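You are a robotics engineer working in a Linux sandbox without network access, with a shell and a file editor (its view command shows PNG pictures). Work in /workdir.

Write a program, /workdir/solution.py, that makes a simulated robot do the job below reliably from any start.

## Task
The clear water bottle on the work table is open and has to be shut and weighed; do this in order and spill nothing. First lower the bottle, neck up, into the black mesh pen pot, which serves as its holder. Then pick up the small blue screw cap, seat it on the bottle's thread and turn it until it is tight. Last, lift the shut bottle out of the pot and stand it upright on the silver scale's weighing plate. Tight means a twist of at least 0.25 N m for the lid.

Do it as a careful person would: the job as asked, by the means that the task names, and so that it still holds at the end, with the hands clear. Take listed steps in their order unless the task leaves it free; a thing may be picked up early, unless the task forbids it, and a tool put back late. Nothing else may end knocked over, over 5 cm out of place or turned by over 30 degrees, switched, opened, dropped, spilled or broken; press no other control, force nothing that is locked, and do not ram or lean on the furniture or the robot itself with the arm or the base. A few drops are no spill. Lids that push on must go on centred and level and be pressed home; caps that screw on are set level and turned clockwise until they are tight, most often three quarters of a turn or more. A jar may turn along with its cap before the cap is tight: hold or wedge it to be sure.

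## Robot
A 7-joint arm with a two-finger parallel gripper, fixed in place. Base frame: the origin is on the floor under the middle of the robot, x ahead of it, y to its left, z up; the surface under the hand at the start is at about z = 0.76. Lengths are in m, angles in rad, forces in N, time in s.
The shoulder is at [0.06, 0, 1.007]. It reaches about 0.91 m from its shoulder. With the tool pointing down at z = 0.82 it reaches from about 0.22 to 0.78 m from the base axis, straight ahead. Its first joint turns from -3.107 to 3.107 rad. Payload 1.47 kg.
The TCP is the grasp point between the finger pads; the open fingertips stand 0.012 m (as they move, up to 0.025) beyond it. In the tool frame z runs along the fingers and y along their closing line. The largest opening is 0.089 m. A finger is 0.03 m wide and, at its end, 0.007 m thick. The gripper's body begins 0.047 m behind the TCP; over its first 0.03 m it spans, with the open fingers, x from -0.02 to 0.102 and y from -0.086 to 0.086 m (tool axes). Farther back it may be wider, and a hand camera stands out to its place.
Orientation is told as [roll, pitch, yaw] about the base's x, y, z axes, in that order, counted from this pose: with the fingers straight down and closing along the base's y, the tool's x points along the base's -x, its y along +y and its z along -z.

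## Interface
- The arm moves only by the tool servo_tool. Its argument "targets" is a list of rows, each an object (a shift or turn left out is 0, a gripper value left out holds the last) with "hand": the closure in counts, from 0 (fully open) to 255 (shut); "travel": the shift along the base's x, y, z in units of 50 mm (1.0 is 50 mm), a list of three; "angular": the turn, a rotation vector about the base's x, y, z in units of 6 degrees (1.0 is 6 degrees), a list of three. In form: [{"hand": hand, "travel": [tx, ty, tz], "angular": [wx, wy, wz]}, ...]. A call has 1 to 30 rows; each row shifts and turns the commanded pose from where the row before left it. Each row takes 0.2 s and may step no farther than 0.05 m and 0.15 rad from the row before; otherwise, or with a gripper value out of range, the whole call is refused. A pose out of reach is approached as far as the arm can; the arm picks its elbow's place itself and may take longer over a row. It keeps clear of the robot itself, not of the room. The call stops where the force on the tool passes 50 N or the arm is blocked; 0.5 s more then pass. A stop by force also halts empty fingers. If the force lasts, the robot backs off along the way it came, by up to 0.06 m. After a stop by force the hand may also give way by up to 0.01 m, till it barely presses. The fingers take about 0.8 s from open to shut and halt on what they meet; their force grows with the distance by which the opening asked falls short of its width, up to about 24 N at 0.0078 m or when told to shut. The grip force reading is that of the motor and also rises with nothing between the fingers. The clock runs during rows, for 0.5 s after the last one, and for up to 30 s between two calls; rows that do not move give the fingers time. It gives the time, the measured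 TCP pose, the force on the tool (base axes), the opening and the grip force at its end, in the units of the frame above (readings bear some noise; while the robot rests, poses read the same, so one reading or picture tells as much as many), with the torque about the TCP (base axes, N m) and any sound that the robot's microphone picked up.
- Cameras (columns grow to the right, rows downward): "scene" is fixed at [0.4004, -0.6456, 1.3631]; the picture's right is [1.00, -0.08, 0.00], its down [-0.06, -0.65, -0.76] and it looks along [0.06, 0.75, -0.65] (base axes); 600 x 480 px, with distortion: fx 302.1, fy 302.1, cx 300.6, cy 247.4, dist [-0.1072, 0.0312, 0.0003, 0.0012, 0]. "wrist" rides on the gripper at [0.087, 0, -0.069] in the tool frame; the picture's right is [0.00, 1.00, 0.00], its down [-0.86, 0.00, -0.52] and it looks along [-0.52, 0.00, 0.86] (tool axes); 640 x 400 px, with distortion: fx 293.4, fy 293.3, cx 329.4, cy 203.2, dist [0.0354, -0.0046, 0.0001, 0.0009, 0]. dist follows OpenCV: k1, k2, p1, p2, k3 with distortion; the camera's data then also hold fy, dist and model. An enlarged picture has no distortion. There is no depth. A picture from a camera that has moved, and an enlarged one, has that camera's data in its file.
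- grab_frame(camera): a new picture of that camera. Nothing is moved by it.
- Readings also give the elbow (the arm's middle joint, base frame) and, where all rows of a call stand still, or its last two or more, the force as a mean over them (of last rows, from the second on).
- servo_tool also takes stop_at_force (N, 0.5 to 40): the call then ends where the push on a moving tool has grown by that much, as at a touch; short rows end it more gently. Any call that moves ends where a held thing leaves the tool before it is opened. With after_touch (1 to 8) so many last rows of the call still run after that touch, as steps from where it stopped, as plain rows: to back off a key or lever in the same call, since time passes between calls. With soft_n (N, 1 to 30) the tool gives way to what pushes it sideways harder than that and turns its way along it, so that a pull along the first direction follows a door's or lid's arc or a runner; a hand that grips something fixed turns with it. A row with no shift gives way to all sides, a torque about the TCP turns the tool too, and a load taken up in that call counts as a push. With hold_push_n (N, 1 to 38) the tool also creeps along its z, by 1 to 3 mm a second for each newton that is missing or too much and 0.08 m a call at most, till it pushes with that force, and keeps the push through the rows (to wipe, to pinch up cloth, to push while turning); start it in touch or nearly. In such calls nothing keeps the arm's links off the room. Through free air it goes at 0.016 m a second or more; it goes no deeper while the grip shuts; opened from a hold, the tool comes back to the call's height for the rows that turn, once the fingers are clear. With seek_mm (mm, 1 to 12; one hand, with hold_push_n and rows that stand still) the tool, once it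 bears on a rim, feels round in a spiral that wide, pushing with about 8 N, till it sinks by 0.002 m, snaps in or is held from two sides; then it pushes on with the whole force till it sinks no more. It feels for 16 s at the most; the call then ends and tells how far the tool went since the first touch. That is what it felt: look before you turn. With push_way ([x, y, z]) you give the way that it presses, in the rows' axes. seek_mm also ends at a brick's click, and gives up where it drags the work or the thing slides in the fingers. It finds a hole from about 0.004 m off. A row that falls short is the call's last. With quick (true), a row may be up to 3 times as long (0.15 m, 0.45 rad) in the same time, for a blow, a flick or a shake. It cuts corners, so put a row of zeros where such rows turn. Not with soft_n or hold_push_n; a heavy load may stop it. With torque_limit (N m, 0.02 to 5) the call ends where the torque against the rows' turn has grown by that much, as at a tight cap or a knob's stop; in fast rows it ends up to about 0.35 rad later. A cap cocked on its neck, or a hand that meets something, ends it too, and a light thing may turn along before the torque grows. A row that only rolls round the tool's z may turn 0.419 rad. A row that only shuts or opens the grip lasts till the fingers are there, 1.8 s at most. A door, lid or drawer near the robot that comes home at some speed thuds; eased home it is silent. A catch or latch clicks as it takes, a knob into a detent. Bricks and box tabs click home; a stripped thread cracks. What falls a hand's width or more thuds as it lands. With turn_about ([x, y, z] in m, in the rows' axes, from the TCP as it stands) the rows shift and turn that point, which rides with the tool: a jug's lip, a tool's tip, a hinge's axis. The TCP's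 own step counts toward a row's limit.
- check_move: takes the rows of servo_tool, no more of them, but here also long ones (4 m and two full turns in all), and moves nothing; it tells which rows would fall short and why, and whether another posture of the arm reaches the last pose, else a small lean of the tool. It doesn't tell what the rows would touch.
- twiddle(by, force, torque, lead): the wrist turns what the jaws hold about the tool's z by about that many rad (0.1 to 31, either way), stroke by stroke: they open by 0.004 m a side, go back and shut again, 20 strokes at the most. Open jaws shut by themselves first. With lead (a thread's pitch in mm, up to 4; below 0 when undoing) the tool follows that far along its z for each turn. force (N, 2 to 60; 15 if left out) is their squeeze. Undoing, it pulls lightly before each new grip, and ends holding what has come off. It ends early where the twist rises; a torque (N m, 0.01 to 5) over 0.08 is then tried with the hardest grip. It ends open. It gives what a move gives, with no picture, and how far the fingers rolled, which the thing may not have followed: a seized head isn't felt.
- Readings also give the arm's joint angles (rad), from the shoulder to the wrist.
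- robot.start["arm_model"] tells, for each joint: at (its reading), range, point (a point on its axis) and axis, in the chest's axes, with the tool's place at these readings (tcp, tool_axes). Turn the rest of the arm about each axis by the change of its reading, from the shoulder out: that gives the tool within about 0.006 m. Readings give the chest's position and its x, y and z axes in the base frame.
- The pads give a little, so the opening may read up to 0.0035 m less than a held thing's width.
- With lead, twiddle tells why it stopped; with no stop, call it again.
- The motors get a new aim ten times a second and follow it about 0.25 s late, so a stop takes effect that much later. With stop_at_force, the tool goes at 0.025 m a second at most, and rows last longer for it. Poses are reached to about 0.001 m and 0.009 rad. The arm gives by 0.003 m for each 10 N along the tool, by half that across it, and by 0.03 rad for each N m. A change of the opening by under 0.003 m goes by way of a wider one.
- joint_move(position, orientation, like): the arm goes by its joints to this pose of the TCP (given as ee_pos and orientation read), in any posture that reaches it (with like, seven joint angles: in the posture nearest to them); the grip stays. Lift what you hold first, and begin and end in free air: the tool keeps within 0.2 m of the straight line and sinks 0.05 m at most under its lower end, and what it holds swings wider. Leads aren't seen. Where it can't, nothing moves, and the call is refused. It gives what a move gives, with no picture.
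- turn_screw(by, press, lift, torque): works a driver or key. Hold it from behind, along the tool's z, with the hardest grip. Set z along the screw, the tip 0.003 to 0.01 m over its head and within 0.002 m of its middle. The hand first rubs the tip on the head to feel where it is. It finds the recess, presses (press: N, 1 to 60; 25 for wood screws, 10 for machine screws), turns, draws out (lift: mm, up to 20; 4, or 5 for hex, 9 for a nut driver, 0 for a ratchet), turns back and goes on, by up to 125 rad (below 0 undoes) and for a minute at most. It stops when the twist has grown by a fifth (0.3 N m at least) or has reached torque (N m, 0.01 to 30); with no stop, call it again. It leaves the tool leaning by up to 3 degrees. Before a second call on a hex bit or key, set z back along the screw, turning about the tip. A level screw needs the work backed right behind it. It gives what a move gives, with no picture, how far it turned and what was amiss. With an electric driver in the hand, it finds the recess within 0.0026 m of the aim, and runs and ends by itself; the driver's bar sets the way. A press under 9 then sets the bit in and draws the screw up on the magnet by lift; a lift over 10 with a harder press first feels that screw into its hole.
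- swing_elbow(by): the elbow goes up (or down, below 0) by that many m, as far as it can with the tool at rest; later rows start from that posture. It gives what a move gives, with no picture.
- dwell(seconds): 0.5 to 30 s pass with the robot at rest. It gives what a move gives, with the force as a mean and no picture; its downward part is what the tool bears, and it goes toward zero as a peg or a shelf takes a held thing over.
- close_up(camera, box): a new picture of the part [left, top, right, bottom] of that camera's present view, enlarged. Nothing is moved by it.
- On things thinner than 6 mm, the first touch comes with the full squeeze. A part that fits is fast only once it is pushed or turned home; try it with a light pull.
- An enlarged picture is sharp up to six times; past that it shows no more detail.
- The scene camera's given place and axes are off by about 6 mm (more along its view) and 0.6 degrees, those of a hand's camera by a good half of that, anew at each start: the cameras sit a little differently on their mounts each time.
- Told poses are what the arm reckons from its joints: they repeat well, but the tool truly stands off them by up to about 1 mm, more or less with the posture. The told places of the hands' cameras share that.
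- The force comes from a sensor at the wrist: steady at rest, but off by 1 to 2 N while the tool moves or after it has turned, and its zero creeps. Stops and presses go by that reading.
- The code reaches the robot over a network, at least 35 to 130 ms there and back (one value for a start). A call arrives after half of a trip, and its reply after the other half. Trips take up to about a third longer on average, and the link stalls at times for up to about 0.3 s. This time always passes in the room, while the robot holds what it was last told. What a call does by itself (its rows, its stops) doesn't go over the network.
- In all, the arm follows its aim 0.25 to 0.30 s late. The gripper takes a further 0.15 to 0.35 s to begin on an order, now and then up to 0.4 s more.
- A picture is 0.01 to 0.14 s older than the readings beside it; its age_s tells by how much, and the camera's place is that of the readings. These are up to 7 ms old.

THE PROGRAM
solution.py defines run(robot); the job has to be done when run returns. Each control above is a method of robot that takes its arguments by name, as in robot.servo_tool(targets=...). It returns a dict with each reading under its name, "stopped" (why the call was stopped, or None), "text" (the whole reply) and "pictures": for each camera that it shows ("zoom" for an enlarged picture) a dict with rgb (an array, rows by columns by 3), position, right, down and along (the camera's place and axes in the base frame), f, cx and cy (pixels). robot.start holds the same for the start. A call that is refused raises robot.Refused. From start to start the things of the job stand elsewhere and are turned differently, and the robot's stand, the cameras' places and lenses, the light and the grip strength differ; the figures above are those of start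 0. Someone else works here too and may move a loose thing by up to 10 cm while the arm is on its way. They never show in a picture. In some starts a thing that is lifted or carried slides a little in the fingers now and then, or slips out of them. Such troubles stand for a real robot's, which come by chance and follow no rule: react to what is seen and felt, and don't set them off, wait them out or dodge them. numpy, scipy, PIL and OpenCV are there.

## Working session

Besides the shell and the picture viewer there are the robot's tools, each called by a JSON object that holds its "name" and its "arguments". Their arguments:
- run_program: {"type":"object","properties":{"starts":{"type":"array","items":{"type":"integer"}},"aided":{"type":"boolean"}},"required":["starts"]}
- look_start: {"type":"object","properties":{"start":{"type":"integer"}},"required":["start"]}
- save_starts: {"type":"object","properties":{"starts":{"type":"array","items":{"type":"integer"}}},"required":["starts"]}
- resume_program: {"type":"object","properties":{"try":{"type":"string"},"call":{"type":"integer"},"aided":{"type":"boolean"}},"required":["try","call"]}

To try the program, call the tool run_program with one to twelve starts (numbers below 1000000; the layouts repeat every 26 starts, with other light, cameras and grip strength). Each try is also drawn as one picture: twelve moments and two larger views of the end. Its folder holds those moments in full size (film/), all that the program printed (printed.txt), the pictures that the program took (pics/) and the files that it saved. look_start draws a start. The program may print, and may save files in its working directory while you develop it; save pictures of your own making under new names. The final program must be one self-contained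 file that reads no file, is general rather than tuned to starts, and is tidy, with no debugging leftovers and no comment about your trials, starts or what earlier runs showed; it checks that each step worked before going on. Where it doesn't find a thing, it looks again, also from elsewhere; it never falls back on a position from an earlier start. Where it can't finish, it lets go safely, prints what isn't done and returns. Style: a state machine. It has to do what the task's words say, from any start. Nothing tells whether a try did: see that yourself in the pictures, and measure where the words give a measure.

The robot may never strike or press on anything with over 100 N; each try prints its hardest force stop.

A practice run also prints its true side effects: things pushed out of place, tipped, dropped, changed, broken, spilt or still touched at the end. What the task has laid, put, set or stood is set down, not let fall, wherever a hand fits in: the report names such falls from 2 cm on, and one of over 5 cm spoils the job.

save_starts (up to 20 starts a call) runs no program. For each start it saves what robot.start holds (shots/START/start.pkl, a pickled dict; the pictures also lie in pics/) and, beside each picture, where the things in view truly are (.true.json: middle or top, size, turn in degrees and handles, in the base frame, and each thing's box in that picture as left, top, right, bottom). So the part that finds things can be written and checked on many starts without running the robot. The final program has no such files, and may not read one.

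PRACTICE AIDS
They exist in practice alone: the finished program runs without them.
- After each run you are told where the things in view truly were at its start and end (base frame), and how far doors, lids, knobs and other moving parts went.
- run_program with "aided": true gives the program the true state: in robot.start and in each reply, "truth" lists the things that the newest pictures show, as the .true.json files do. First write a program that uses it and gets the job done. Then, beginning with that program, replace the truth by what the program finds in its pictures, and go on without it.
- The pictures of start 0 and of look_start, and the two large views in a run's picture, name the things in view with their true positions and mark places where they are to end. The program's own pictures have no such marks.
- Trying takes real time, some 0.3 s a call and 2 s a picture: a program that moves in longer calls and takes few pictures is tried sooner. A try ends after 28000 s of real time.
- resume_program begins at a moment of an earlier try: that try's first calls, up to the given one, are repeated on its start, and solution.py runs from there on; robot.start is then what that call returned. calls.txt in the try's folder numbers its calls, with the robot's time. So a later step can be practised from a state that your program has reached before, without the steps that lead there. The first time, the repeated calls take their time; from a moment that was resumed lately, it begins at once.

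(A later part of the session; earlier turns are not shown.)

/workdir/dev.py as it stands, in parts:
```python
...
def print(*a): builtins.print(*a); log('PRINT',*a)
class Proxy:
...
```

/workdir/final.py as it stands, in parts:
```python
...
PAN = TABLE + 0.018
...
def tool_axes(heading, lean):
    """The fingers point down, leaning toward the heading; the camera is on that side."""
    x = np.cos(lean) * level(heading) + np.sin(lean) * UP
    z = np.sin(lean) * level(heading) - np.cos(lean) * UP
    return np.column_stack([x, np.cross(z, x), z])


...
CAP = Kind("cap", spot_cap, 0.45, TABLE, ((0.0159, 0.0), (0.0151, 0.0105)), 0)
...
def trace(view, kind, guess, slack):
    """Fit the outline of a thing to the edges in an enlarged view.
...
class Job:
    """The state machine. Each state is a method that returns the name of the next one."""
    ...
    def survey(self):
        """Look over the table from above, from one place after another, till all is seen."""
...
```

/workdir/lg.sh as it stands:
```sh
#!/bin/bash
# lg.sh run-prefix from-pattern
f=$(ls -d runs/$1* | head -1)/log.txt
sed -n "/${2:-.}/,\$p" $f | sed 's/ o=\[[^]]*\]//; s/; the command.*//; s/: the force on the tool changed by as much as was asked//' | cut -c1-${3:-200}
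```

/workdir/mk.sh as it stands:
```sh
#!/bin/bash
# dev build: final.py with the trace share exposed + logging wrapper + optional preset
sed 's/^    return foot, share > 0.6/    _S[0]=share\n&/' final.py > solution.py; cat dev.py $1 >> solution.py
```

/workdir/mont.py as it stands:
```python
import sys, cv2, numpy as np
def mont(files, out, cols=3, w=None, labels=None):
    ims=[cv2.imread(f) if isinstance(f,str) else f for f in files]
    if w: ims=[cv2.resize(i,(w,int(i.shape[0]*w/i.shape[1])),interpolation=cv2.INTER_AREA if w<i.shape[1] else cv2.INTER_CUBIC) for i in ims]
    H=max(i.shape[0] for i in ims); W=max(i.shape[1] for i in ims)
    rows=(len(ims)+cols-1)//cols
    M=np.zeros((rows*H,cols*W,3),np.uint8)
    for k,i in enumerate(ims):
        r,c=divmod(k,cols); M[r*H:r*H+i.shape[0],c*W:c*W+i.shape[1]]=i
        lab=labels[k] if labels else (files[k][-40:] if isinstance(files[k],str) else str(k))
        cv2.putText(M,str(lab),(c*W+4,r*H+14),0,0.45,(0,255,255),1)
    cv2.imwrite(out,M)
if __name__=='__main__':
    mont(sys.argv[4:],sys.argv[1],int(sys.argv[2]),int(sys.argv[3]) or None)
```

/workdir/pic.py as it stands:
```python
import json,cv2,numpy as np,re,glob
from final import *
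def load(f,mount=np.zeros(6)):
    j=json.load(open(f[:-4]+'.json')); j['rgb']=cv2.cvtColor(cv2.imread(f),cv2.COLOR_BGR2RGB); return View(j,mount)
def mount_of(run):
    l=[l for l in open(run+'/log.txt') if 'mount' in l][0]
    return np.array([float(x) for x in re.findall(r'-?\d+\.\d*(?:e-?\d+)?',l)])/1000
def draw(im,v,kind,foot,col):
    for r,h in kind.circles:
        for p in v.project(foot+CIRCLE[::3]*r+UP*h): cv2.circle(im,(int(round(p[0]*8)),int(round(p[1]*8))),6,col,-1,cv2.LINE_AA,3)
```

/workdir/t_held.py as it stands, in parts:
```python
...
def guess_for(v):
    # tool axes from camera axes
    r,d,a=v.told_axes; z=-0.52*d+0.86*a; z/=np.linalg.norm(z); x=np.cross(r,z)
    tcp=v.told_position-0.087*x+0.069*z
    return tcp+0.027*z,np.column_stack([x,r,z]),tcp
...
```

```bash
cd /workdir && cp final_v4.py solution.py; ./lg.sh 041_start1006 'STATE take_bottle' 230 | head -60; echo; grep -h "held cap" runs/041_*/log.txt; python slides.py 041
```

```text
STATE take_bottle
  20 servo n2  t=28 p=[ 0.6351 -0.0426  1.0878] F=[ 1.2 -0.3 -1.4] T=[0.04 0.16 0.01] w=0.0888 g=0.1
    spot bottle 1.62@[ 0.635 -0.043] 0.53@[ 0.659 -0.039]
    trace bottle guess [ 0.6352 -0.043   0.76  ] -> [ 0.6342 -0.0439  0.7601] share 1.00 1.00
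  23 servo n2  t=29 p=[ 0.6342 -0.044   1.0338] F=[ 1.1 -0.3 -1. ] T=[0.04 0.15 0.01] w=0.0888 g=0.0
    spot bottle 2.33@[ 0.636 -0.044] 0.59@[ 0.458 -0.178]
    trace bottle guess [ 0.6362 -0.0439  0.76  ] -> [ 0.6338 -0.0437  0.7601] share 1.00 1.00
  26 servo n2  t=31 p=[ 0.6335 -0.0433  1.0089] F=[ 0.9  0.  -1. ] T=[-0.01  0.11  0.01] w=0.0541 g=0.0
  27 servo n4 {'stop_at_force': 4.0} t=33 p=[ 0.6335 -0.0432  0.9741] F=[ 0.2  0.  -0.1] T=[0.01 0.02 0.01] w=0.0541 g=0.1
  28 dwell n0  t=34 p=[ 0.6334 -0.0432  0.9741] F=[-0.1 -0.2 -0.2] T=[ 0.03 -0.02  0.01] w=0.0541 g=0.1
  29 servo n1  t=36 p=[ 0.6334 -0.0434  0.9741] F=[-0.3 -0.2 -0.2] T=[ 0.02 -0.05 -0.01] w=0.0256 g=27.4
      TRUE bottle [0.633, -0.044, 0.867] y81.0 t0
  30 servo n3  t=37 p=[ 0.6331 -0.0435  0.9884] F=[-0.4 -0.2 -4.5] T=[ 0.05 -0.04 -0.01] w=0.0256 g=28.0
      TRUE bottle [0.633, -0.044, 0.881] y81.0 t0
  31 dwell n0  t=38 p=[ 0.6333 -0.0432  0.9887] F=[-0.4 -0.3 -4.4] T=[ 0.05 -0.06  0.  ] w=0.0256 g=28.3
  32 servo n10  t=40 p=[ 0.6336 -0.0433  1.0445] F=[-0.2 -0.3  1. ] T=[ 0.06 -0.04  0.  ] w=0.0 g=22.6 stopped in row 7: the held thing left the tool
      TRUE bottle [0.633, -0.044, 0.866] y80.0 t0
PRINT take_bottle: stopped in row 7: the held thing left the tool
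STATE recover
  33 servo n1  t=41 p=[ 0.6335 -0.0431  1.0423] F=[-0.1  0.  -0.5] T=[ 0.   -0.02  0.  ] w=0.0541 g=0.1
  34 servo n4  t=43 p=[ 0.6335 -0.0435  1.0824] F=[ 0.4 -0.2 -0.1] T=[ 0.03  0.06 -0.01] w=0.0541 g=0.0
  35 servo n2  t=44 p=[ 0.6334 -0.0435  1.0827] F=[ 0.3 -0.1 -0.1] T=[ 0.01  0.04 -0.01] w=0.0888 g=0.2
STATE survey
  36 joint n0  t=46 p=[ 0.4085 -0.1504  1.2796] F=[ 0.2 -0.1  0. ] T=[0.   0.02 0.  ] w=0.0888 g=0.1
    spot bottle 2.02@[ 0.634 -0.044] 0.74@[ 0.344 -0.356]
    spot pot 1.40@[ 0.492 -0.164] 0.75@[0.884 0.278]
    spot cap 1.59@[ 0.324 -0.1  ] 0.26@[0.352 0.412]
    spot scale 2.55@[ 0.412 -0.381] 0.56@[0.716 0.213]
  38 servo n5  t=49 p=[ 0.4397 -0.0204  1.2801] F=[ 0.2 -0.3 -0.5] T=[0.05 0.   0.03] w=0.0888 g=0.0
    spot bottle 1.56@[ 0.634 -0.044] 0.59@[ 0.358 -0.066]
    spot pot 1.29@[ 0.492 -0.162] 0.72@[0.888 0.276]
    spot cap 1.24@[ 0.324 -0.1  ] 0.09@[0.774 0.326]
    spot scale 1.16@[ 0.412 -0.381] 0.35@[0.672 0.419]
STATE take_bottle
  40 servo n9  t=53 p=[ 0.6341 -0.0437  1.0879] F=[ 0.1  0.  -0.5] T=[0. 0. 0.] w=0.0888 g=0.0
    spot bottle 1.68@[ 0.636 -0.044] 0.47@[ 0.66  -0.052]
    trace bottle guess [ 0.636 -0.044  0.76 ] -> [ 0.6342 -0.0441  0.76  ] share 1.00 1.00
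  43 servo n2  t=54 p=[ 0.6341 -0.044   1.0342] F=[ 0.   0.  -0.2] T=[0.01 0.   0.01] w=0.0888 g=0.0
    spot bottle 2.35@[ 0.636 -0.044] 0.64@[ 0.662 -0.042]
    trace bottle guess [ 0.6362 -0.0441  0.76  ] -> [ 0.6343 -0.0439  0.76  ] share 1.00 1.00
  46 servo n2  t=56 p=[ 0.634  -0.0441  1.0085] F=[-0.1  0.   0. ] T=[ 0.01 -0.01  0.  ] w=0.0541 g=0.2
  47 servo n4 {'stop_at_force': 4.0} t=58 p=[ 0.6344 -0.0441  0.9739] F=[ 0.1 -0.2  0. ] T=[0.03 0.01 0.  ] w=0.0541 g=0.1
  48 dwell n0  t=59 p=[ 0.6345 -0.0441  0.9745] F=[-0.1  0.1  0.1] T=[-0.01 -0.01  0.  ] w=0.0541 g=0.1
  49 servo n1  t=60 p=[ 0.6345 -0.044   0.9745] F=[0.  0.5 0. ] T=[-0.03  0.    0.  ] w=0.0256 g=28.3
  50 servo n3  t=62 p=[ 0.6344 -0.043   0.9888] F=[ 0.  -0.4 -4.2] T=[0.06 0.   0.  ] w=0.0256 g=27.7
      TRUE bottle [0.633, -0.043, 0.881] y80.0 t0
  51 dwell n0  t=63 p=[ 0.6343 -0.043   0.9886] F=[ 0.  -0.3 -4.3] T=[ 0.05 -0.02 -0.01] w=0.0256 g=28.1
  52 servo n10  t=65 p=[ 0.6345 -0.0436  1.0974] F=[ 0.  -0.1 -4.2] T=[0.02 0.   0.  ] w=0.0256 g=28.1
      TRUE bottle [0.634, -0.044, 0.989] y80.0 t0
STATE into_pot
  53 servo n4  t=67 p=[ 0.5438 -0.05    1.0972] F=[ 0.1  0.2 -4.4] T=[-0.02  0.02  0.  ] w=0.0253 g=27.7
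      TRUE bottle [0.541, -0.051, 0.988] y75.0 t1
      TRUE bottle [0.542, -0.05, 0.988] y75.0 t0
    spot pot 1.30@[ 0.496 -0.16 ] 0.64@[ 0.52 -0.15]
    trace pot guess [ 0.496 -0.16   0.76 ] -> [ 0.4927 -0.1625  0.76  ] share 1.00 0.94
  56 servo n8  t=69 p=[ 0.4927 -0.163   1.0974] F=[ 0.3  0.2 -4.4] T=[-0.04  0.05 -0.01] w=0.0253 g=27.7
      TRUE bottle [0.491, -0.162, 0.988] y60.0 t0
  57 servo n13 {'stop_at_force': 3.0} t=75 p=[ 0.4922 -0.1627  0.98  ] F=[-0.4  0.2 -2.5] T=[ 0.01 -0.04  0.01] w=0.0253 g=28.0 stopped in row 13
      TRUE bottle [0.491, -0.162, 0.871] y60.0 t0
  58 servo n1  t=76 p=[ 0.4922 -0.1627  0.9801] F=[-0.3 -0.5 -0.4] T=[ 0.07 -0.05  0.01] w=0.0541 g=0.0

    held cap seen [ 0.3027 -1.7369 27.1571] believed [-0.191   0.3905 27.6096]
    held cap seen [ 0.3756 -1.6167 26.6821] believed [-0.2075 -0.2674 27.311 ]
    held cap seen [ 2.0407 -1.4233 26.7732] believed [-0.2075 -0.2674 27.311 ]
    held cap seen [ 0.5521  0.8449 27.0397] believed [-0.0423  0.3466 27.6994]
    held cap seen [-0.5668  0.6864 27.2686] believed [-0.0423  0.3466 27.6994]
    held cap seen [ 1.1409 -1.1162 26.5294] believed [ 0.4194 -0.4354 27.1973]
    held cap seen [ 0.7792  0.1716 26.2112] believed [ 0.4194 -0.4354 27.1973]
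041_start1002 | [-0.01] | start_thread:90 bottle [ -4   0 107] t0
041_start1004 | [0.01] | take_bottle:32 bottle [-1  0  4] t0 | into_pot:33 bottle [-4 -1  5] t0 | into_pot:37 bottle [-1  0  4] t0 | start_thread:71 bottle [ -1   0 107] t0
041_start1006 | [0.01] | start_thread:87 bottle [  0   0 106] t0
```

```bash
cd /workdir && cat preset102c.py; grep -n "mount" runs/041_start1006/log.txt; ./lg.sh 041_start1006 'STATE take_cap' 200 | head -40; python - <<'E'
import json
for n in ('066_wrist','067_zoom','072_wrist','074_wrist'):
    j=json.load(open(f'runs/040_start1006/pics/{n}.json')); print(n,j['position'],j['right'],j['along'])
E
```

```text
def run(robot):
    j=Job(Proxy(robot)); j.done=1
    j.eyes.mount=np.array([0.3772,2.9892,-0.4623,0.332,-1.198,-0.6118])/1000; j.eyes.calibrated=True
    j.places={'bottle':np.array([0.1926,0.5965,0.764]),'pot':np.array([0.1922,0.5944,0.76]),'scale':np.array([0.38,0.412,PAN]),'cap':np.array([0.1,0.324,0.76])}
    j.first_places=[np.array([-0.006,0.55,0.76]),j.places['pot'],np.array([0.1,0.324,0.76]),j.places['scale']]
    j.run()
35:    mount [ 0.3867  1.0767  0.22   -0.8041 -0.9617 -0.4804]
173:  104 servo n30 {'torque_limit': 0.09} t=141 p=[ 0.4938 -0.1604  0.9947] o=[-0.007  0.01   1.927] F=[-0.1  0.3  1. ] T=[ 0.    0.03 -0.02] w=0.0317 g=27.7 stopped in row 25: the torque grew by the amount asked; the commanded pose is now the measured one
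204:  125 servo n21 {'torque_limit': 0.3} t=171 p=[ 0.4945 -0.1622  1.0053] o=[ 0.003 -0.004  2.672] F=[-0.7  0.4  2.9] T=[ 0.   -0.02  0.03] w=0.0232 g=0.1 stopped in row 10: the torque grew by the amount asked; the commanded pose is now the measured one
STATE take_cap
  65 servo n6  t=82 p=[ 0.324  -0.1002  1.03  ] F=[ 0.   0.  -0.1] T=[ 0.   -0.02  0.01] w=0.0888 g=0.1
    spot cap 1.67@[ 0.324 -0.1  ] 0.03@[0.124 0.048]
    trace cap guess [ 0.324 -0.1    0.76 ] -> [ 0.3234 -0.0995  0.7596] share 1.00 0.93
  68 servo n3  t=83 p=[ 0.3238 -0.0997  1.0295] F=[-0.1  0.   0.1] T=[ 0.01 -0.02  0.01] w=0.0541 g=0.1
  69 servo n7  t=85 p=[ 0.3231 -0.0993  0.837 ] F=[ 0.1 -0.4 -0.1] T=[0.06 0.01 0.  ] w=0.0541 g=0.1
    spot cap 1.75@[ 0.323 -0.099] 0.03@[0.167 0.013]
    trace cap guess [ 0.3234 -0.0995  0.76  ] -> [ 0.3237 -0.0998  0.7601] share 1.00 0.98
  72 servo n2  t=86 p=[ 0.3238 -0.1     0.8067] F=[ 0.3  0.1 -0.3] T=[-0.02  0.05  0.01] w=0.0541 g=0.1
  73 servo n3 {'stop_at_force': 4.0} t=88 p=[ 0.3232 -0.0998  0.7874] F=[-0.4 -0.3  0.4] T=[ 0.04 -0.07  0.  ] w=0.0541 g=0.2
  74 dwell n0  t=89 p=[ 0.3232 -0.0999  0.7872] F=[-0.5 -0.2  0.4] T=[ 0.03 -0.07 -0.01] w=0.0541 g=0.1
  75 servo n1  t=90 p=[ 0.3232 -0.0999  0.7872] F=[-0.4 -0.2  0.4] T=[ 0.02 -0.06 -0.01] w=0.0312 g=27.0
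      TRUE lid [0.322, -0.099, 0.767] y-90.0 t0
    trace cap guess [ 0.3237 -0.0998  0.752 ] -> [ 0.3238 -0.0993  0.7595] share 1.00 0.65
    trace cap guess [ 0.3237 -0.0998  0.756 ] -> [ 0.3246 -0.0997  0.7606] share 1.00 0.75
    trace cap guess [ 0.3237 -0.0998  0.76  ] -> [ 0.3247 -0.0997  0.7607] share 1.00 0.73
    trace cap guess [ 0.3237 -0.0998  0.764 ] -> [ 0.3247 -0.0997  0.7607] share 1.00 0.73
    trace cap guess [ 0.3237 -0.0998  0.768 ] -> [ 0.3231 -0.0972  0.7692] share 0.00 0.27
    held cap seen [ 1.1409 -1.1162 26.5294] believed [ 0.4194 -0.4354 27.1973]
  78 servo n4  t=92 p=[ 0.3236 -0.1002  0.817 ] F=[-0.3 -0.4  0.2] T=[ 0.06 -0.05 -0.01] w=0.0312 g=27.9
      TRUE lid [0.323, -0.1, 0.796] y-90.0 t0
  79 servo n12  t=95 p=[ 0.3234 -0.1003  1.0506] F=[-0.3 -0.3  0. ] T=[ 0.04 -0.03 -0.01] w=0.0312 g=27.8
      TRUE lid [0.322, -0.1, 1.03] y-90.0 t0
STATE seat_cap
  80 servo n15  t=98 p=[ 0.4617 -0.1962  1.0244] F=[-0.2 -0.6 -0.1] T=[ 0.08 -0.03  0.  ] w=0.0312 g=27.2
      TRUE lid [0.461, -0.197, 1.004] y-6.0 t0
    spot bottle 1.37@[ 0.494 -0.16 ] 0.61@[ 0.438 -0.258]
    trace bottle guess [ 0.4939 -0.1597  0.764 ] -> [ 0.4918 -0.1615  0.7641] share 1.00 1.00
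    trace cap guess [ 0.4617 -0.1956  0.9892] -> [ 0.462  -0.1961  0.9974] share 1.00 0.68
    trace cap guess [ 0.4617 -0.1956  0.9932] -> [ 0.4624 -0.1958  0.9981] share 1.00 0.88
    trace cap guess [ 0.4617 -0.1956  0.9972] -> [ 0.4624 -0.1957  0.9982] share 1.00 0.88
    trace cap guess [ 0.4617 -0.1956  1.0012] -> [ 0.4625 -0.1957  0.9983] share 1.00 0.88
    trace cap guess [ 0.4617 -0.1956  1.0052] -> [ 0.458  -0.2008  0.9991] share 0.00 0.28
    held cap seen [ 0.7792  0.1716 26.2112] believed [ 0.4194 -0.4354 27.1973]
  85 servo n26  t=104 p=[ 0.4909 -0.1603  1.0005] F=[-0.5  0.   0.1] T=[-0.01 -0.08 -0.01] w=0.0312 g=28.2
      TRUE bottle [0.491, -0.162, 0.87] y60.0 t0 ; lid [0.49, -0.161, 0.98] y-6.0 t0
  86 servo n2 {'stop_at_force': 3.0} t=106 p=[ 0.491  -0.1602  0.9975] F=[0.1 0.2 0.5] T=[ 0.    0.01 -0.01] w=0.0312 g=28.1 stopped in row 2
      TRUE bottle [0.49, -0.161, 0.87] y60.0 t0 ; lid [0.49, -0.161, 0.977] y-6.0 t0
STATE start_thread
  87 servo n2  t=107 p=[ 0.4906 -0.1598  0.9977] F=[ 0.8 -0.1 -0.5] T=[-0.07 -0.03 -0.01] w=0.0312 g=27.7
066_wrist [0.3946, -0.1499, 0.8552] [-0.5837, -0.812, 0.0032] [-0.4191, 0.298, -0.8576]
067_zoom [0.3946, -0.1499, 0.8552] [-0.5837, -0.812, 0.0032] [-0.4191, 0.298, -0.8576]
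072_wrist [0.5204, -0.1305, 1.0917] [0.7476, -0.6641, 0.0042] [-0.3418, -0.3903, -0.8549]
074_wrist [0.5205, -0.1308, 1.0922] [0.7474, -0.6644, 0.0048] [-0.3414, -0.3903, -0.855]
```

```bash
cd /workdir && python - <<'E'
from t_held import *
mount=np.array([0.3867,1.0767,0.22,-0.8041,-0.9617,-0.4804])/1000
v=load('runs/040_start1006/pics/067_zoom.png',mount); g,ax,tcp=guess_for(v)
f,ok=trace(v,CAP,g,0.004); print(ok,ax.T@(f-tcp))
E
cat > preset1006.py <<'E'

def run(robot):
    j=Job(Proxy(robot)); j.done=1
    j.eyes.mount=np.array([0.3867,1.0767,0.22,-0.8041,-0.9617,-0.4804])/1000; j.eyes.calibrated=True
    j.places={'bottle':np.array([0.4918,-0.1615,0.764]),'pot':np.array([0.4927,-0.1625,0.76]),'scale':np.array([0.412,-0.381,PAN]),'cap':np.array([0.3237,-0.0998,0.76])}
    j.first_places=[np.array([0.634,-0.044,0.76]),j.places['pot'],j.places['cap'],j.places['scale']]
    j.held='cap'; j.lean=0.0; j.held_foot=np.array([0.0003,-0.0003,0.0272]); j.slide=np.zeros(3)
    j.cap_seen=np.array([0.0011,0.0,0.0262]); j.home=(np.array([0.3232,-0.0999,0.7872]),tool_axes(-0.36,0))
    j.next_step=lambda old=j.next_step: 'seat_cap' if j.held=='cap' else old()
    first=[True]; survey=j.survey
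    def s():
        if first[0]: first[0]=False; return 'seat_cap'
        return survey()
    j.survey=s
    j.run()
E
./mk.sh preset1006.py
```

```text
True [ 0.00024169 -0.00032851  0.02518662]
```

{"name": "resume_program", "arguments": {"try": "040_start1006", "call": 60, "aided": true}}

```text
start 1006: the program ran to its end; ended at 180 s after 74 calls; force stops 0; side effects: none; picture: runs/042_start1006/film.png
truly, at the start (base frame, m): water bottle middle [0.633, -0.044, 0.866], turned 81.0 degrees; pen pot middle [0.49, -0.163, 0.809], turned 129.0 degrees; kitchen scale pan top [0.41, -0.38, 0.778], turned -90.0 degrees; kitchen scale middle [0.392, -0.38, 0.769], turned -90.0 degrees; kitchen scale tare button middle [0.306, -0.435, 0.779], slid to -0.0 (shut 0.0, open 0.002); lid middle [0.322, -0.1, 0.766], turned -90.0 degrees
truly, at the end (base frame, m): water bottle middle [0.411, -0.379, 0.884], turned 24.0 degrees; pen pot middle [0.492, -0.163, 0.809], turned 127.0 degrees; lid middle [0.411, -0.379, 0.988], turned 55.0 degrees; kitchen scale middle [0.392, -0.38, 0.769], turned -90.0 degrees; kitchen scale tare button middle [0.306, -0.435, 0.779], slid to -0.0 (shut 0.0, open 0.002); top blank left front flap middle [0.505, -0.638, 0.783], turned to -0.0 degrees (shut 90.0, open 0.0); eleventh blank left front flap middle [0.507, -0.63, 0.775], turned to -0.0 degrees (shut 90.0, open 0.0); nineteenth blank left front flap middle [0.507, -0.623, 0.769], turned to -0.0 degrees (shut 90.0, open 0.0); seventh blank left front flap middle [0.507, -0.635, 0.778], turned to -0.0 degrees (shut 90.0, open 0.0); twenty-sixth blank left front flap middle [0.506, -0.616, 0.763], turned to 0.0 degrees (shut 90.0, open 0.0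); fifteenth blank left front flap middle [0.508, -0.628, 0.772], turned to -0.0 degrees (shut 90.0, open 0.0); twenty-second blank left front flap middle [0.508, -0.62, 0.767], turned to -0.0 degrees (shut 90.0, open 0.0); twenty-ninth blank left front flap middle [0.497, -0.617, 0.761], turned to 0.0 degrees (shut 90.0, open 0.0)
truly, parts that move: kitchen scale tare button slides from 0 (shut) to 2 (open) mm: -0 at the start, -0 to -0 on the way, -0 at the end; kraft box right lid flap turns from 90 (shut) to 0 (open) degrees: 77 at the start, 77 to 77 on the way, 77 at the end; kraft box right lip tab turns from 90 (shut) to 0 (open) degrees: 90 at the start, 90 to 90 on the way, 90 at the end; kraft box right side wall turns from 90 (shut) to 0 (open) degrees: 90 at the start, 90 to 90 on the way, 90 at the end; kraft box lid turns from 90 (shut) to 0 (open) degrees: 90.6 at the start, 90.6 to 90.6 on the way, 90.6 at the end; kraft box lid lip turns from 90 (shut) to 0 (open) degrees: 79 at the start, 79 to 79 on the way, 79 at the end; kraft box front wall turns from 90 (shut) to 0 (open) degrees: 90.5 at the start, 90.5 to 90.5 on the way, 90.5 at the end; kraft box back wall turns from 90 (shut) to 0 (open) degrees: 90.1 at the start, 90.1 to 90.1 on the way, 90.1 at the end
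Done: the bottle is shut tight and stands on the scale.
```

```bash
cd /workdir && cp final_v4.py solution.py; grep -v "trace cap\|spot" runs/042_start1006/log.txt | sed 's/; the command.*//; s/: the force on the tool changed by as much as was asked//' | cut -c1-210 | head -90
```

```text
      TRUE bottle [0.491, -0.163, 0.87] y65.0 t0 ; en pot [0.49, -0.163, 0.809] y129.0 t0 ; le pan [0.41, -0.38, 0.778] y-90.0 tNone ; lid [0.461, -0.196, 1.012] y-3.0 t1
STATE seat_cap
  1 servo n2  t=76 p=[ 0.4615 -0.1952  1.0248] o=[-0.005  0.002 -2.298] F=[-0.1  0.2  0. ] T=[-0.03 -0.01  0.  ] w=0.0312 g=27.9
      TRUE lid [0.461, -0.196, 1.014] y-3.0 t1
    trace bottle guess [ 0.4938 -0.1615  0.764 ] -> [ 0.4926 -0.1624  0.7642] share 1.00 1.00
    held cap seen [ 0.597   0.6219 16.8309] believed [ 0.3 -0.3 27.2]
  6 servo n26  t=82 p=[ 0.492  -0.1619  0.9916] o=[-0.003  0.003 -2.302] F=[ 0.2  0.1 -0.3] T=[-0.02  0.03  0.  ] w=0.0312 g=27.6
      TRUE lid [0.491, -0.162, 0.98] y-3.0 t0
  7 servo n2 {'stop_at_force': 3.0} t=83 p=[ 0.4925 -0.1621  0.9882] o=[-0.003  0.005 -2.302] F=[-0.6 -0.2  1.1] T=[ 0.03 -0.02  0.  ] w=0.0312 g=28.0 stopped in row 2
      TRUE bottle [0.491, -0.163, 0.871] y65.0 t0 ; lid [0.492, -0.163, 0.977] y-3.0 t0
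STATE start_thread
  8 servo n2  t=84 p=[ 0.4925 -0.162   0.9882] o=[-0.003  0.003 -2.302] F=[-0.6 -0.2  0.5] T=[ 0.03 -0.03  0.  ] w=0.0312 g=27.8
      TRUE lid [0.492, -0.162, 0.977] y-3.0 t0
  9 servo n1  t=85 p=[ 0.4925 -0.162   0.9882] o=[-0.003  0.003 -2.302] F=[-0.7 -0.3  0.4] T=[ 0.04 -0.05  0.  ] w=0.0312 g=27.8
  10 servo n3  t=86 p=[ 0.4929 -0.1624  0.9881] o=[-0.003  0.005 -2.302] F=[-2.7  0.9 12.6] T=[ 0.11  0.22 -0.01] w=0.0312 g=28.2
      TRUE bottle [0.492, -0.163, 0.87] y65.0 t0 ; lid [0.492, -0.163, 0.977] y-3.0 t0
  11 servo n2  t=87 p=[ 0.4938 -0.1625  0.9882] o=[-0.002  0.005 -2.302] F=[-2.9  1.1 14.1] T=[ 0.12  0.25 -0.02] w=0.0312 g=28.5
      TRUE lid [0.493, -0.163, 0.977] y-3.0 t0
  12 servo n30 {'torque_limit': 0.18} t=94 p=[ 0.4934 -0.1622  0.9867] o=[-0.003  0.005  1.58 ] F=[-2.3 -0.3 12.8] T=[0.07 0.31 0.01] w=0.0312 g=27.8
      TRUE bottle [0.493, -0.162, 0.87] y63.0 t0 ; en pot [0.491, -0.163, 0.809] y129.0 t0 ; lid [0.493, -0.162, 0.975] y-140.0 t0
  13 servo n3  t=95 p=[ 0.4925 -0.1619  0.9867] o=[-0.003  0.005  1.58 ] F=[ 0.4 -0.2 -1.5] T=[-0.01 -0.02 -0.01] w=0.0312 g=28.5
      TRUE bottle [0.492, -0.162, 0.871] y64.0 t0 ; lid [0.492, -0.161, 0.976] y-140.0 t0
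  14 servo n1  t=96 p=[ 0.4926 -0.1619  0.9879] o=[-0.003  0.005  1.58 ] F=[0.1 0.  0.3] T=[0.   0.02 0.  ] w=0.044 g=0.1
      TRUE bottle [0.492, -0.162, 0.87] y64.0 t0 ; lid [0.492, -0.162, 0.975] y-140.0 t0
  15 dwell n0  t=97 p=[ 0.4925 -0.1619  0.9878] o=[-0.003  0.005  1.58 ] F=[0.  0.1 0.2] T=[-0.02  0.01  0.  ] w=0.044 g=0.0
  16 servo n1  t=99 p=[ 0.4926 -0.1619  0.9879] o=[-0.003  0.005  1.58 ] F=[ 0.2 -0.1  0.4] T=[0.01 0.02 0.  ] w=0.0312 g=28.0
  17 servo n2  t=100 p=[ 0.4922 -0.162   0.9923] o=[-0.003  0.005  1.58 ] F=[ 0.2  0.1 -3.7] T=[-0.05  0.01 -0.01] w=0.0312 g=27.8
      TRUE bottle [0.492, -0.163, 0.875] y64.0 t0 ; lid [0.492, -0.163, 0.98] y-140.0 t0
  18 dwell n0  t=101 p=[ 0.4922 -0.1618  0.9923] o=[-0.003  0.005  1.58 ] F=[ 0.3  0.  -3.8] T=[ 0.    0.06 -0.01] w=0.0312 g=27.8
      TRUE bottle [0.492, -0.162, 0.875] y64.0 t0 ; lid [0.492, -0.162, 0.98] y-140.0 t0
  19 servo n2 {'stop_at_force': 3.0} t=102 p=[ 0.493  -0.1619  0.9878] o=[-0.001  0.004  1.58 ] F=[-1.1  0.   0. ] T=[0.08 0.05 0.  ] w=0.0312 g=28.4 stopped in row 2
      TRUE bottle [0.492, -0.162, 0.871] y64.0 t0 ; lid [0.493, -0.162, 0.976] y-140.0 t0
  20 servo n1  t=103 p=[ 0.4929 -0.162   0.9879] o=[-0.009 -0.002  1.579] F=[-0.3  0.   0.2] T=[ 0.   -0.03  0.  ] w=0.044 g=0.1
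      TRUE bottle [0.492, -0.162, 0.87] y64.0 t0 ; lid [0.492, -0.162, 0.975] y-140.0 t0
STATE run_down
  21 servo n24  t=109 p=[ 0.4918 -0.1619  0.996 ] o=[ 0.     0.    -2.302] F=[-0.1  0.  -0.4] T=[ 0.   -0.02  0.  ] w=0.044 g=0.0
  22 servo n1  t=110 p=[ 0.4919 -0.162   0.9962] o=[ 0.     0.    -2.302] F=[ 0.5 -0.3 -0.2] T=[-0.01  0.    0.01] w=0.0317 g=27.9
      TRUE bottle [0.492, -0.162, 0.871] y64.0 t0
  23 servo n3  t=111 p=[ 0.4932 -0.1623  0.9961] o=[-0.002  0.    -2.302] F=[-2.4 -0.1 12.5] T=[0.16 0.25 0.01] w=0.0317 g=28.4
      TRUE bottle [0.493, -0.162, 0.87] y63.0 t0 ; lid [0.493, -0.162, 0.975] y-140.0 t0
  24 servo n2  t=112 p=[ 0.4936 -0.1623  0.9961] o=[ 0.002  0.    -2.304] F=[-2.5 -0.3 13.9] T=[ 0.16  0.26 -0.01] w=0.0312 g=28.1
      TRUE bottle [0.493, -0.162, 0.87] y64.0 t0
  25 servo n30 {'torque_limit': 0.09} t=120 p=[ 0.4941 -0.1618  0.9948] o=[-0.004  0.009  1.939] F=[0.3 0.9 0.2] T=[-0.12  0.06 -0.01] w=0.0312 g=27.3 stopped in row 25: the torque grew by the amount asked
      TRUE bottle [0.495, -0.163, 0.871] y58.0 t0 ; lid [0.494, -0.163, 0.974] y104.0 t0
  26 servo n2  t=121 p=[ 0.4926 -0.1621  0.9949] o=[-0.007  0.01   1.939] F=[0.5 0.4 0.4] T=[-0.09 -0.03 -0.01] w=0.0312 g=28.0
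      TRUE bottle [0.494, -0.163, 0.871] y58.0 t1 ; lid [0.493, -0.163, 0.974] y104.0 t1
  27 servo n1  t=122 p=[ 0.4918 -0.1627  0.9949] o=[-0.007  0.01   1.939] F=[0.1 0.5 0.1] T=[-0.07  0.02  0.  ] w=0.0435 g=0.1
      TRUE bottle [0.495, -0.162, 0.87] y58.0 t0 ; lid [0.495, -0.162, 0.974] y104.0 t0
  28 servo n1  t=124 p=[ 0.4919 -0.1626  0.9949] o=[-0.007  0.01   1.939] F=[0.2 0.6 0.1] T=[-0.09  0.04  0.  ] w=0.0544 g=0.1
  29 servo n4  t=125 p=[ 0.4923 -0.162   1.0348] o=[-0.007  0.01   1.939] F=[0.3 0.4 0. ] T=[-0.05  0.05  0.  ] w=0.0544 g=0.1
  30 servo n2  t=127 p=[ 0.4916 -0.1624  1.0347] o=[-0.007  0.01   1.939] F=[0.2 0.4 0.3] T=[-0.06  0.04  0.  ] w=0.0883 g=0.0
STATE tighten
  31 servo n8  t=129 p=[ 0.4925 -0.1626  1.0995] o=[-0.004  0.003  2.782] F=[ 0.3  0.4 -0.3] T=[-0.06  0.05 -0.01] w=0.0883 g=0.0
    trace shut bottle guess [ 0.4946 -0.1604  0.764 ] -> [ 0.4966 -0.1619  0.7642] share 1.00 1.00
  34 servo n3  t=131 p=[ 0.4967 -0.1621  1.0201] o=[-0.004 -0.003  3.037] F=[ 0.1  0.5 -0.3] T=[-0.06  0.01  0.  ] w=0.0237 g=0.1
  35 servo n1  t=132 p=[ 0.4967 -0.1621  1.0202] o=[-0.004 -0.003  3.037] F=[ 0.1  0.3 -0.4] T=[-0.04  0.02  0.  ] w=0.0237 g=0.0
  36 servo n2 {'stop_at_force': 3.0} t=132 p=[ 0.4967 -0.1622  1.0121] o=[-0.004 -0.003  3.037] F=[ 0.3 -0.1  0.3] T=[0.01 0.05 0.01] w=0.0237 g=0.0
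  37 dwell n0  t=134 p=[ 0.4967 -0.1622  1.0124] o=[-0.004 -0.003  3.037] F=[0.2 0.  0.3] T=[-0.01  0.03  0.  ] w=0.0237 g=0.0
  38 servo n2 {'stop_at_force': 3.0} t=135 p=[ 0.4972 -0.1623  1.0056] o=[-0.004 -0.003  3.037] F=[-0.1  0.1  0.6] T=[-0.01  0.   -0.01] w=0.0237 g=0.1 stopped in row 2
  39 servo n3  t=136 p=[ 0.4976 -0.1626  1.0053] o=[0.004 0.012 3.037] F=[-2.1  1.5 12.8] T=[ 0.06  0.08 -0.01] w=0.024 g=0.5
      TRUE bottle [0.495, -0.163, 0.87] y58.0 t0 ; lid [0.496, -0.163, 0.974] y104.0 t0
  40 servo n3  t=137 p=[ 0.4978 -0.1625  1.0049] o=[0.002 0.012 3.037] F=[-2.9  1.5 24.2] T=[0.03 0.15 0.  ] w=0.0248 g=2.3
      TRUE bottle [0.496, -0.163, 0.87] y58.0 t0
  41 servo n2  t=138 p=[ 0.4978 -0.1621  1.0047] o=[0.001 0.005 3.037] F=[-2.   0.6 26.9] T=[-0.02  0.04  0.01] w=0.0248 g=3.4
  42 servo n2  t=139 p=[ 0.4969 -0.162   1.0045] o=[0.004 0.    3.037] F=[-0.6  0.2 26.8] T=[-0.03 -0.04  0.  ] w=0.0248 g=3.1
      TRUE bottle [0.495, -0.162, 0.87] y58.0 t0 ; lid [0.495, -0.163, 0.974] y104.0 t0
  43 dwell n0  t=140 p=[ 0.4969 -0.162   1.0045] o=[0.004 0.    3.037] F=[-0.5  0.4 26.9] T=[-0.05 -0.03  0.  ] w=0.0248 g=3.1
      TRUE bottle [0.495, -0.163, 0.87] y58.0 t0
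  44 servo n26  t=146 p=[ 0.4973 -0.1621  1.0045] o=[ 0.002 -0.005  2.679] F=[-0.3 -0.1 24.9] T=[-0.09  0.05  0.09] w=0.0243 g=3.0
      TRUE bottle [0.495, -0.162, 0.87] y53.0 t0 ; en pot [0.491, -0.163, 0.809] y128.0 t0 ; lid [0.495, -0.162, 0.974] y84.0 t0
  45 dwell n0  t=147 p=[ 0.4972 -0.1622  1.0045] o=[ 0.002 -0.005  2.676] F=[-0.2 -0.2 25.1] T=[-0.07  0.07  0.03] w=0.0243 g=3.1
      TRUE bottle [0.495, -0.162, 0.87] y52.0 t0
  46 servo n21 {'torque_limit': 0.28} t=149 p=[ 0.4981 -0.1618  1.0053] o=[ 0.007 -0.003  2.663] F=[-1.7  0.   4.1] T=[ 0.11 -0.03  0.04] w=0.0232 g=0.0 stopped in row 10: the torque grew by the amount asked
      TRUE bottle [0.496, -0.162, 0.871] y51.0 t0 ; en pot [0.492, -0.163, 0.809] y127.0 t0 ; lid [0.496, -0.162, 0.974] y83.0 t0
  47 servo n2  t=150 p=[ 0.4981 -0.1619  1.0158] o=[ 0.007 -0.005  2.66 ] F=[-0.6  0.1  0.5] T=[-0.02 -0.08  0.  ] w=0.0237 g=0.1
      TRUE bottle [0.495, -0.162, 0.87] y51.0 t0 ; lid [0.495, -0.162, 0.974] y83.0 t0
  48 servo n2  t=152 p=[ 0.4981 -0.1616  1.0284] o=[ 0.007 -0.005  2.66 ] F=[-0.1 -0.5  0.4] T=[ 0.07 -0.02  0.  ] w=0.0883 g=0.1
STATE take_shut_bottle
  49 servo n3  t=153 p=[ 0.4963 -0.1621  1.0982] o=[0.    0.    2.779] F=[0.  0.2 0.4] T=[-0.03  0.    0.  ] w=0.0883 g=0.1
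    trace shut bottle guess [ 0.4946 -0.1599  0.764 ] -> [ 0.4967 -0.1621  0.7642] share 1.00 1.00
  52 servo n2  t=154 p=[ 0.4965 -0.162   1.037 ] o=[0.    0.    2.777] F=[-0.5 -0.2  0.3] T=[ 0.04 -0.06  0.  ] w=0.0883 g=0.1
    trace shut bottle guess [ 0.4947 -0.1601  0.764 ] -> [ 0.4968 -0.1616  0.764 ] share 1.00 1.00
  55 servo n2  t=156 p=[ 0.4967 -0.1618  1.0111] o=[ 0.    -0.002  2.785] F=[-0.2 -0.1  0.3] T=[ 0.02 -0.04  0.  ] w=0.0544 g=0.0
  56 servo n4 {'stop_at_force': 4.0} t=158 p=[ 0.4969 -0.1618  0.9757] o=[ 0.    -0.002  2.785] F=[ 0.1 -0.2  0.3] T=[0.03 0.01 0.  ] w=0.0544 g=0.0
  57 dwell n0  t=159 p=[ 0.4969 -0.1618  0.9761] o=[ 0.    -0.002  2.785] F=[ 0.1 -0.4  0.4] T=[0.06 0.01 0.  ] w=0.0544 g=0.0
  58 servo n1  t=160 p=[ 0.4968 -0.162   0.9761] o=[ 0.    -0.002  2.785] F=[-0.4 -0.7  0.4] T=[ 0.04 -0.03 -0.01] w=0.0307 g=27.9
  59 servo n3  t=162 p=[ 0.4969 -0.1612  0.9915] o=[ 0.    -0.003  2.787] F=[ 0.  -0.1 -4.2] T=[ 0.04  0.01 -0.01] w=0.0307 g=28.2
      TRUE bottle [0.495, -0.161, 0.886] y51.0 t0 ; lid [0.496, -0.161, 0.989] y83.0 t0
  60 dwell n0  t=163 p=[ 0.497  -0.1614  0.9914] o=[ 0.    -0.002  2.785] F=[ 0.2  0.1 -4.2] T=[-0.01  0.03  0.  ] w=0.0307 g=28.6
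      TRUE bottle [0.496, -0.161, 0.886] y51.0 t0
```

```bash
cd /workdir && cp final.py final_v5.py && cp final.py solution.py && diff final_v4.py solution.py; python -m pyflakes solution.py 2>/dev/null
```

```text
994,999c994,1000
<         for slid in (0, 0.004, 0.008):
<             cap, fits = trace(zoom, CAP, self.arm.point(self.held_foot) - slid * UP, 0.004)
<             if fits:
<                 position, axes = self.arm.measured()
<                 return axes.T @ (cap - position)
<         raise Setback("the cap is not seen in the fingers")
---
>         traces = [trace(zoom, CAP, self.arm.point(self.held_foot) + slid * UP, 0.004)
>                   for slid in (-0.008, -0.004, 0, 0.004, 0.008)]
>         caps = [cap for cap, fits in traces if fits]
>         if not caps:
>             raise Setback("the cap is not seen in the fingers")
>         position, axes = self.arm.measured()
>         return axes.T @ (np.median(caps, axis=0) - position)
```

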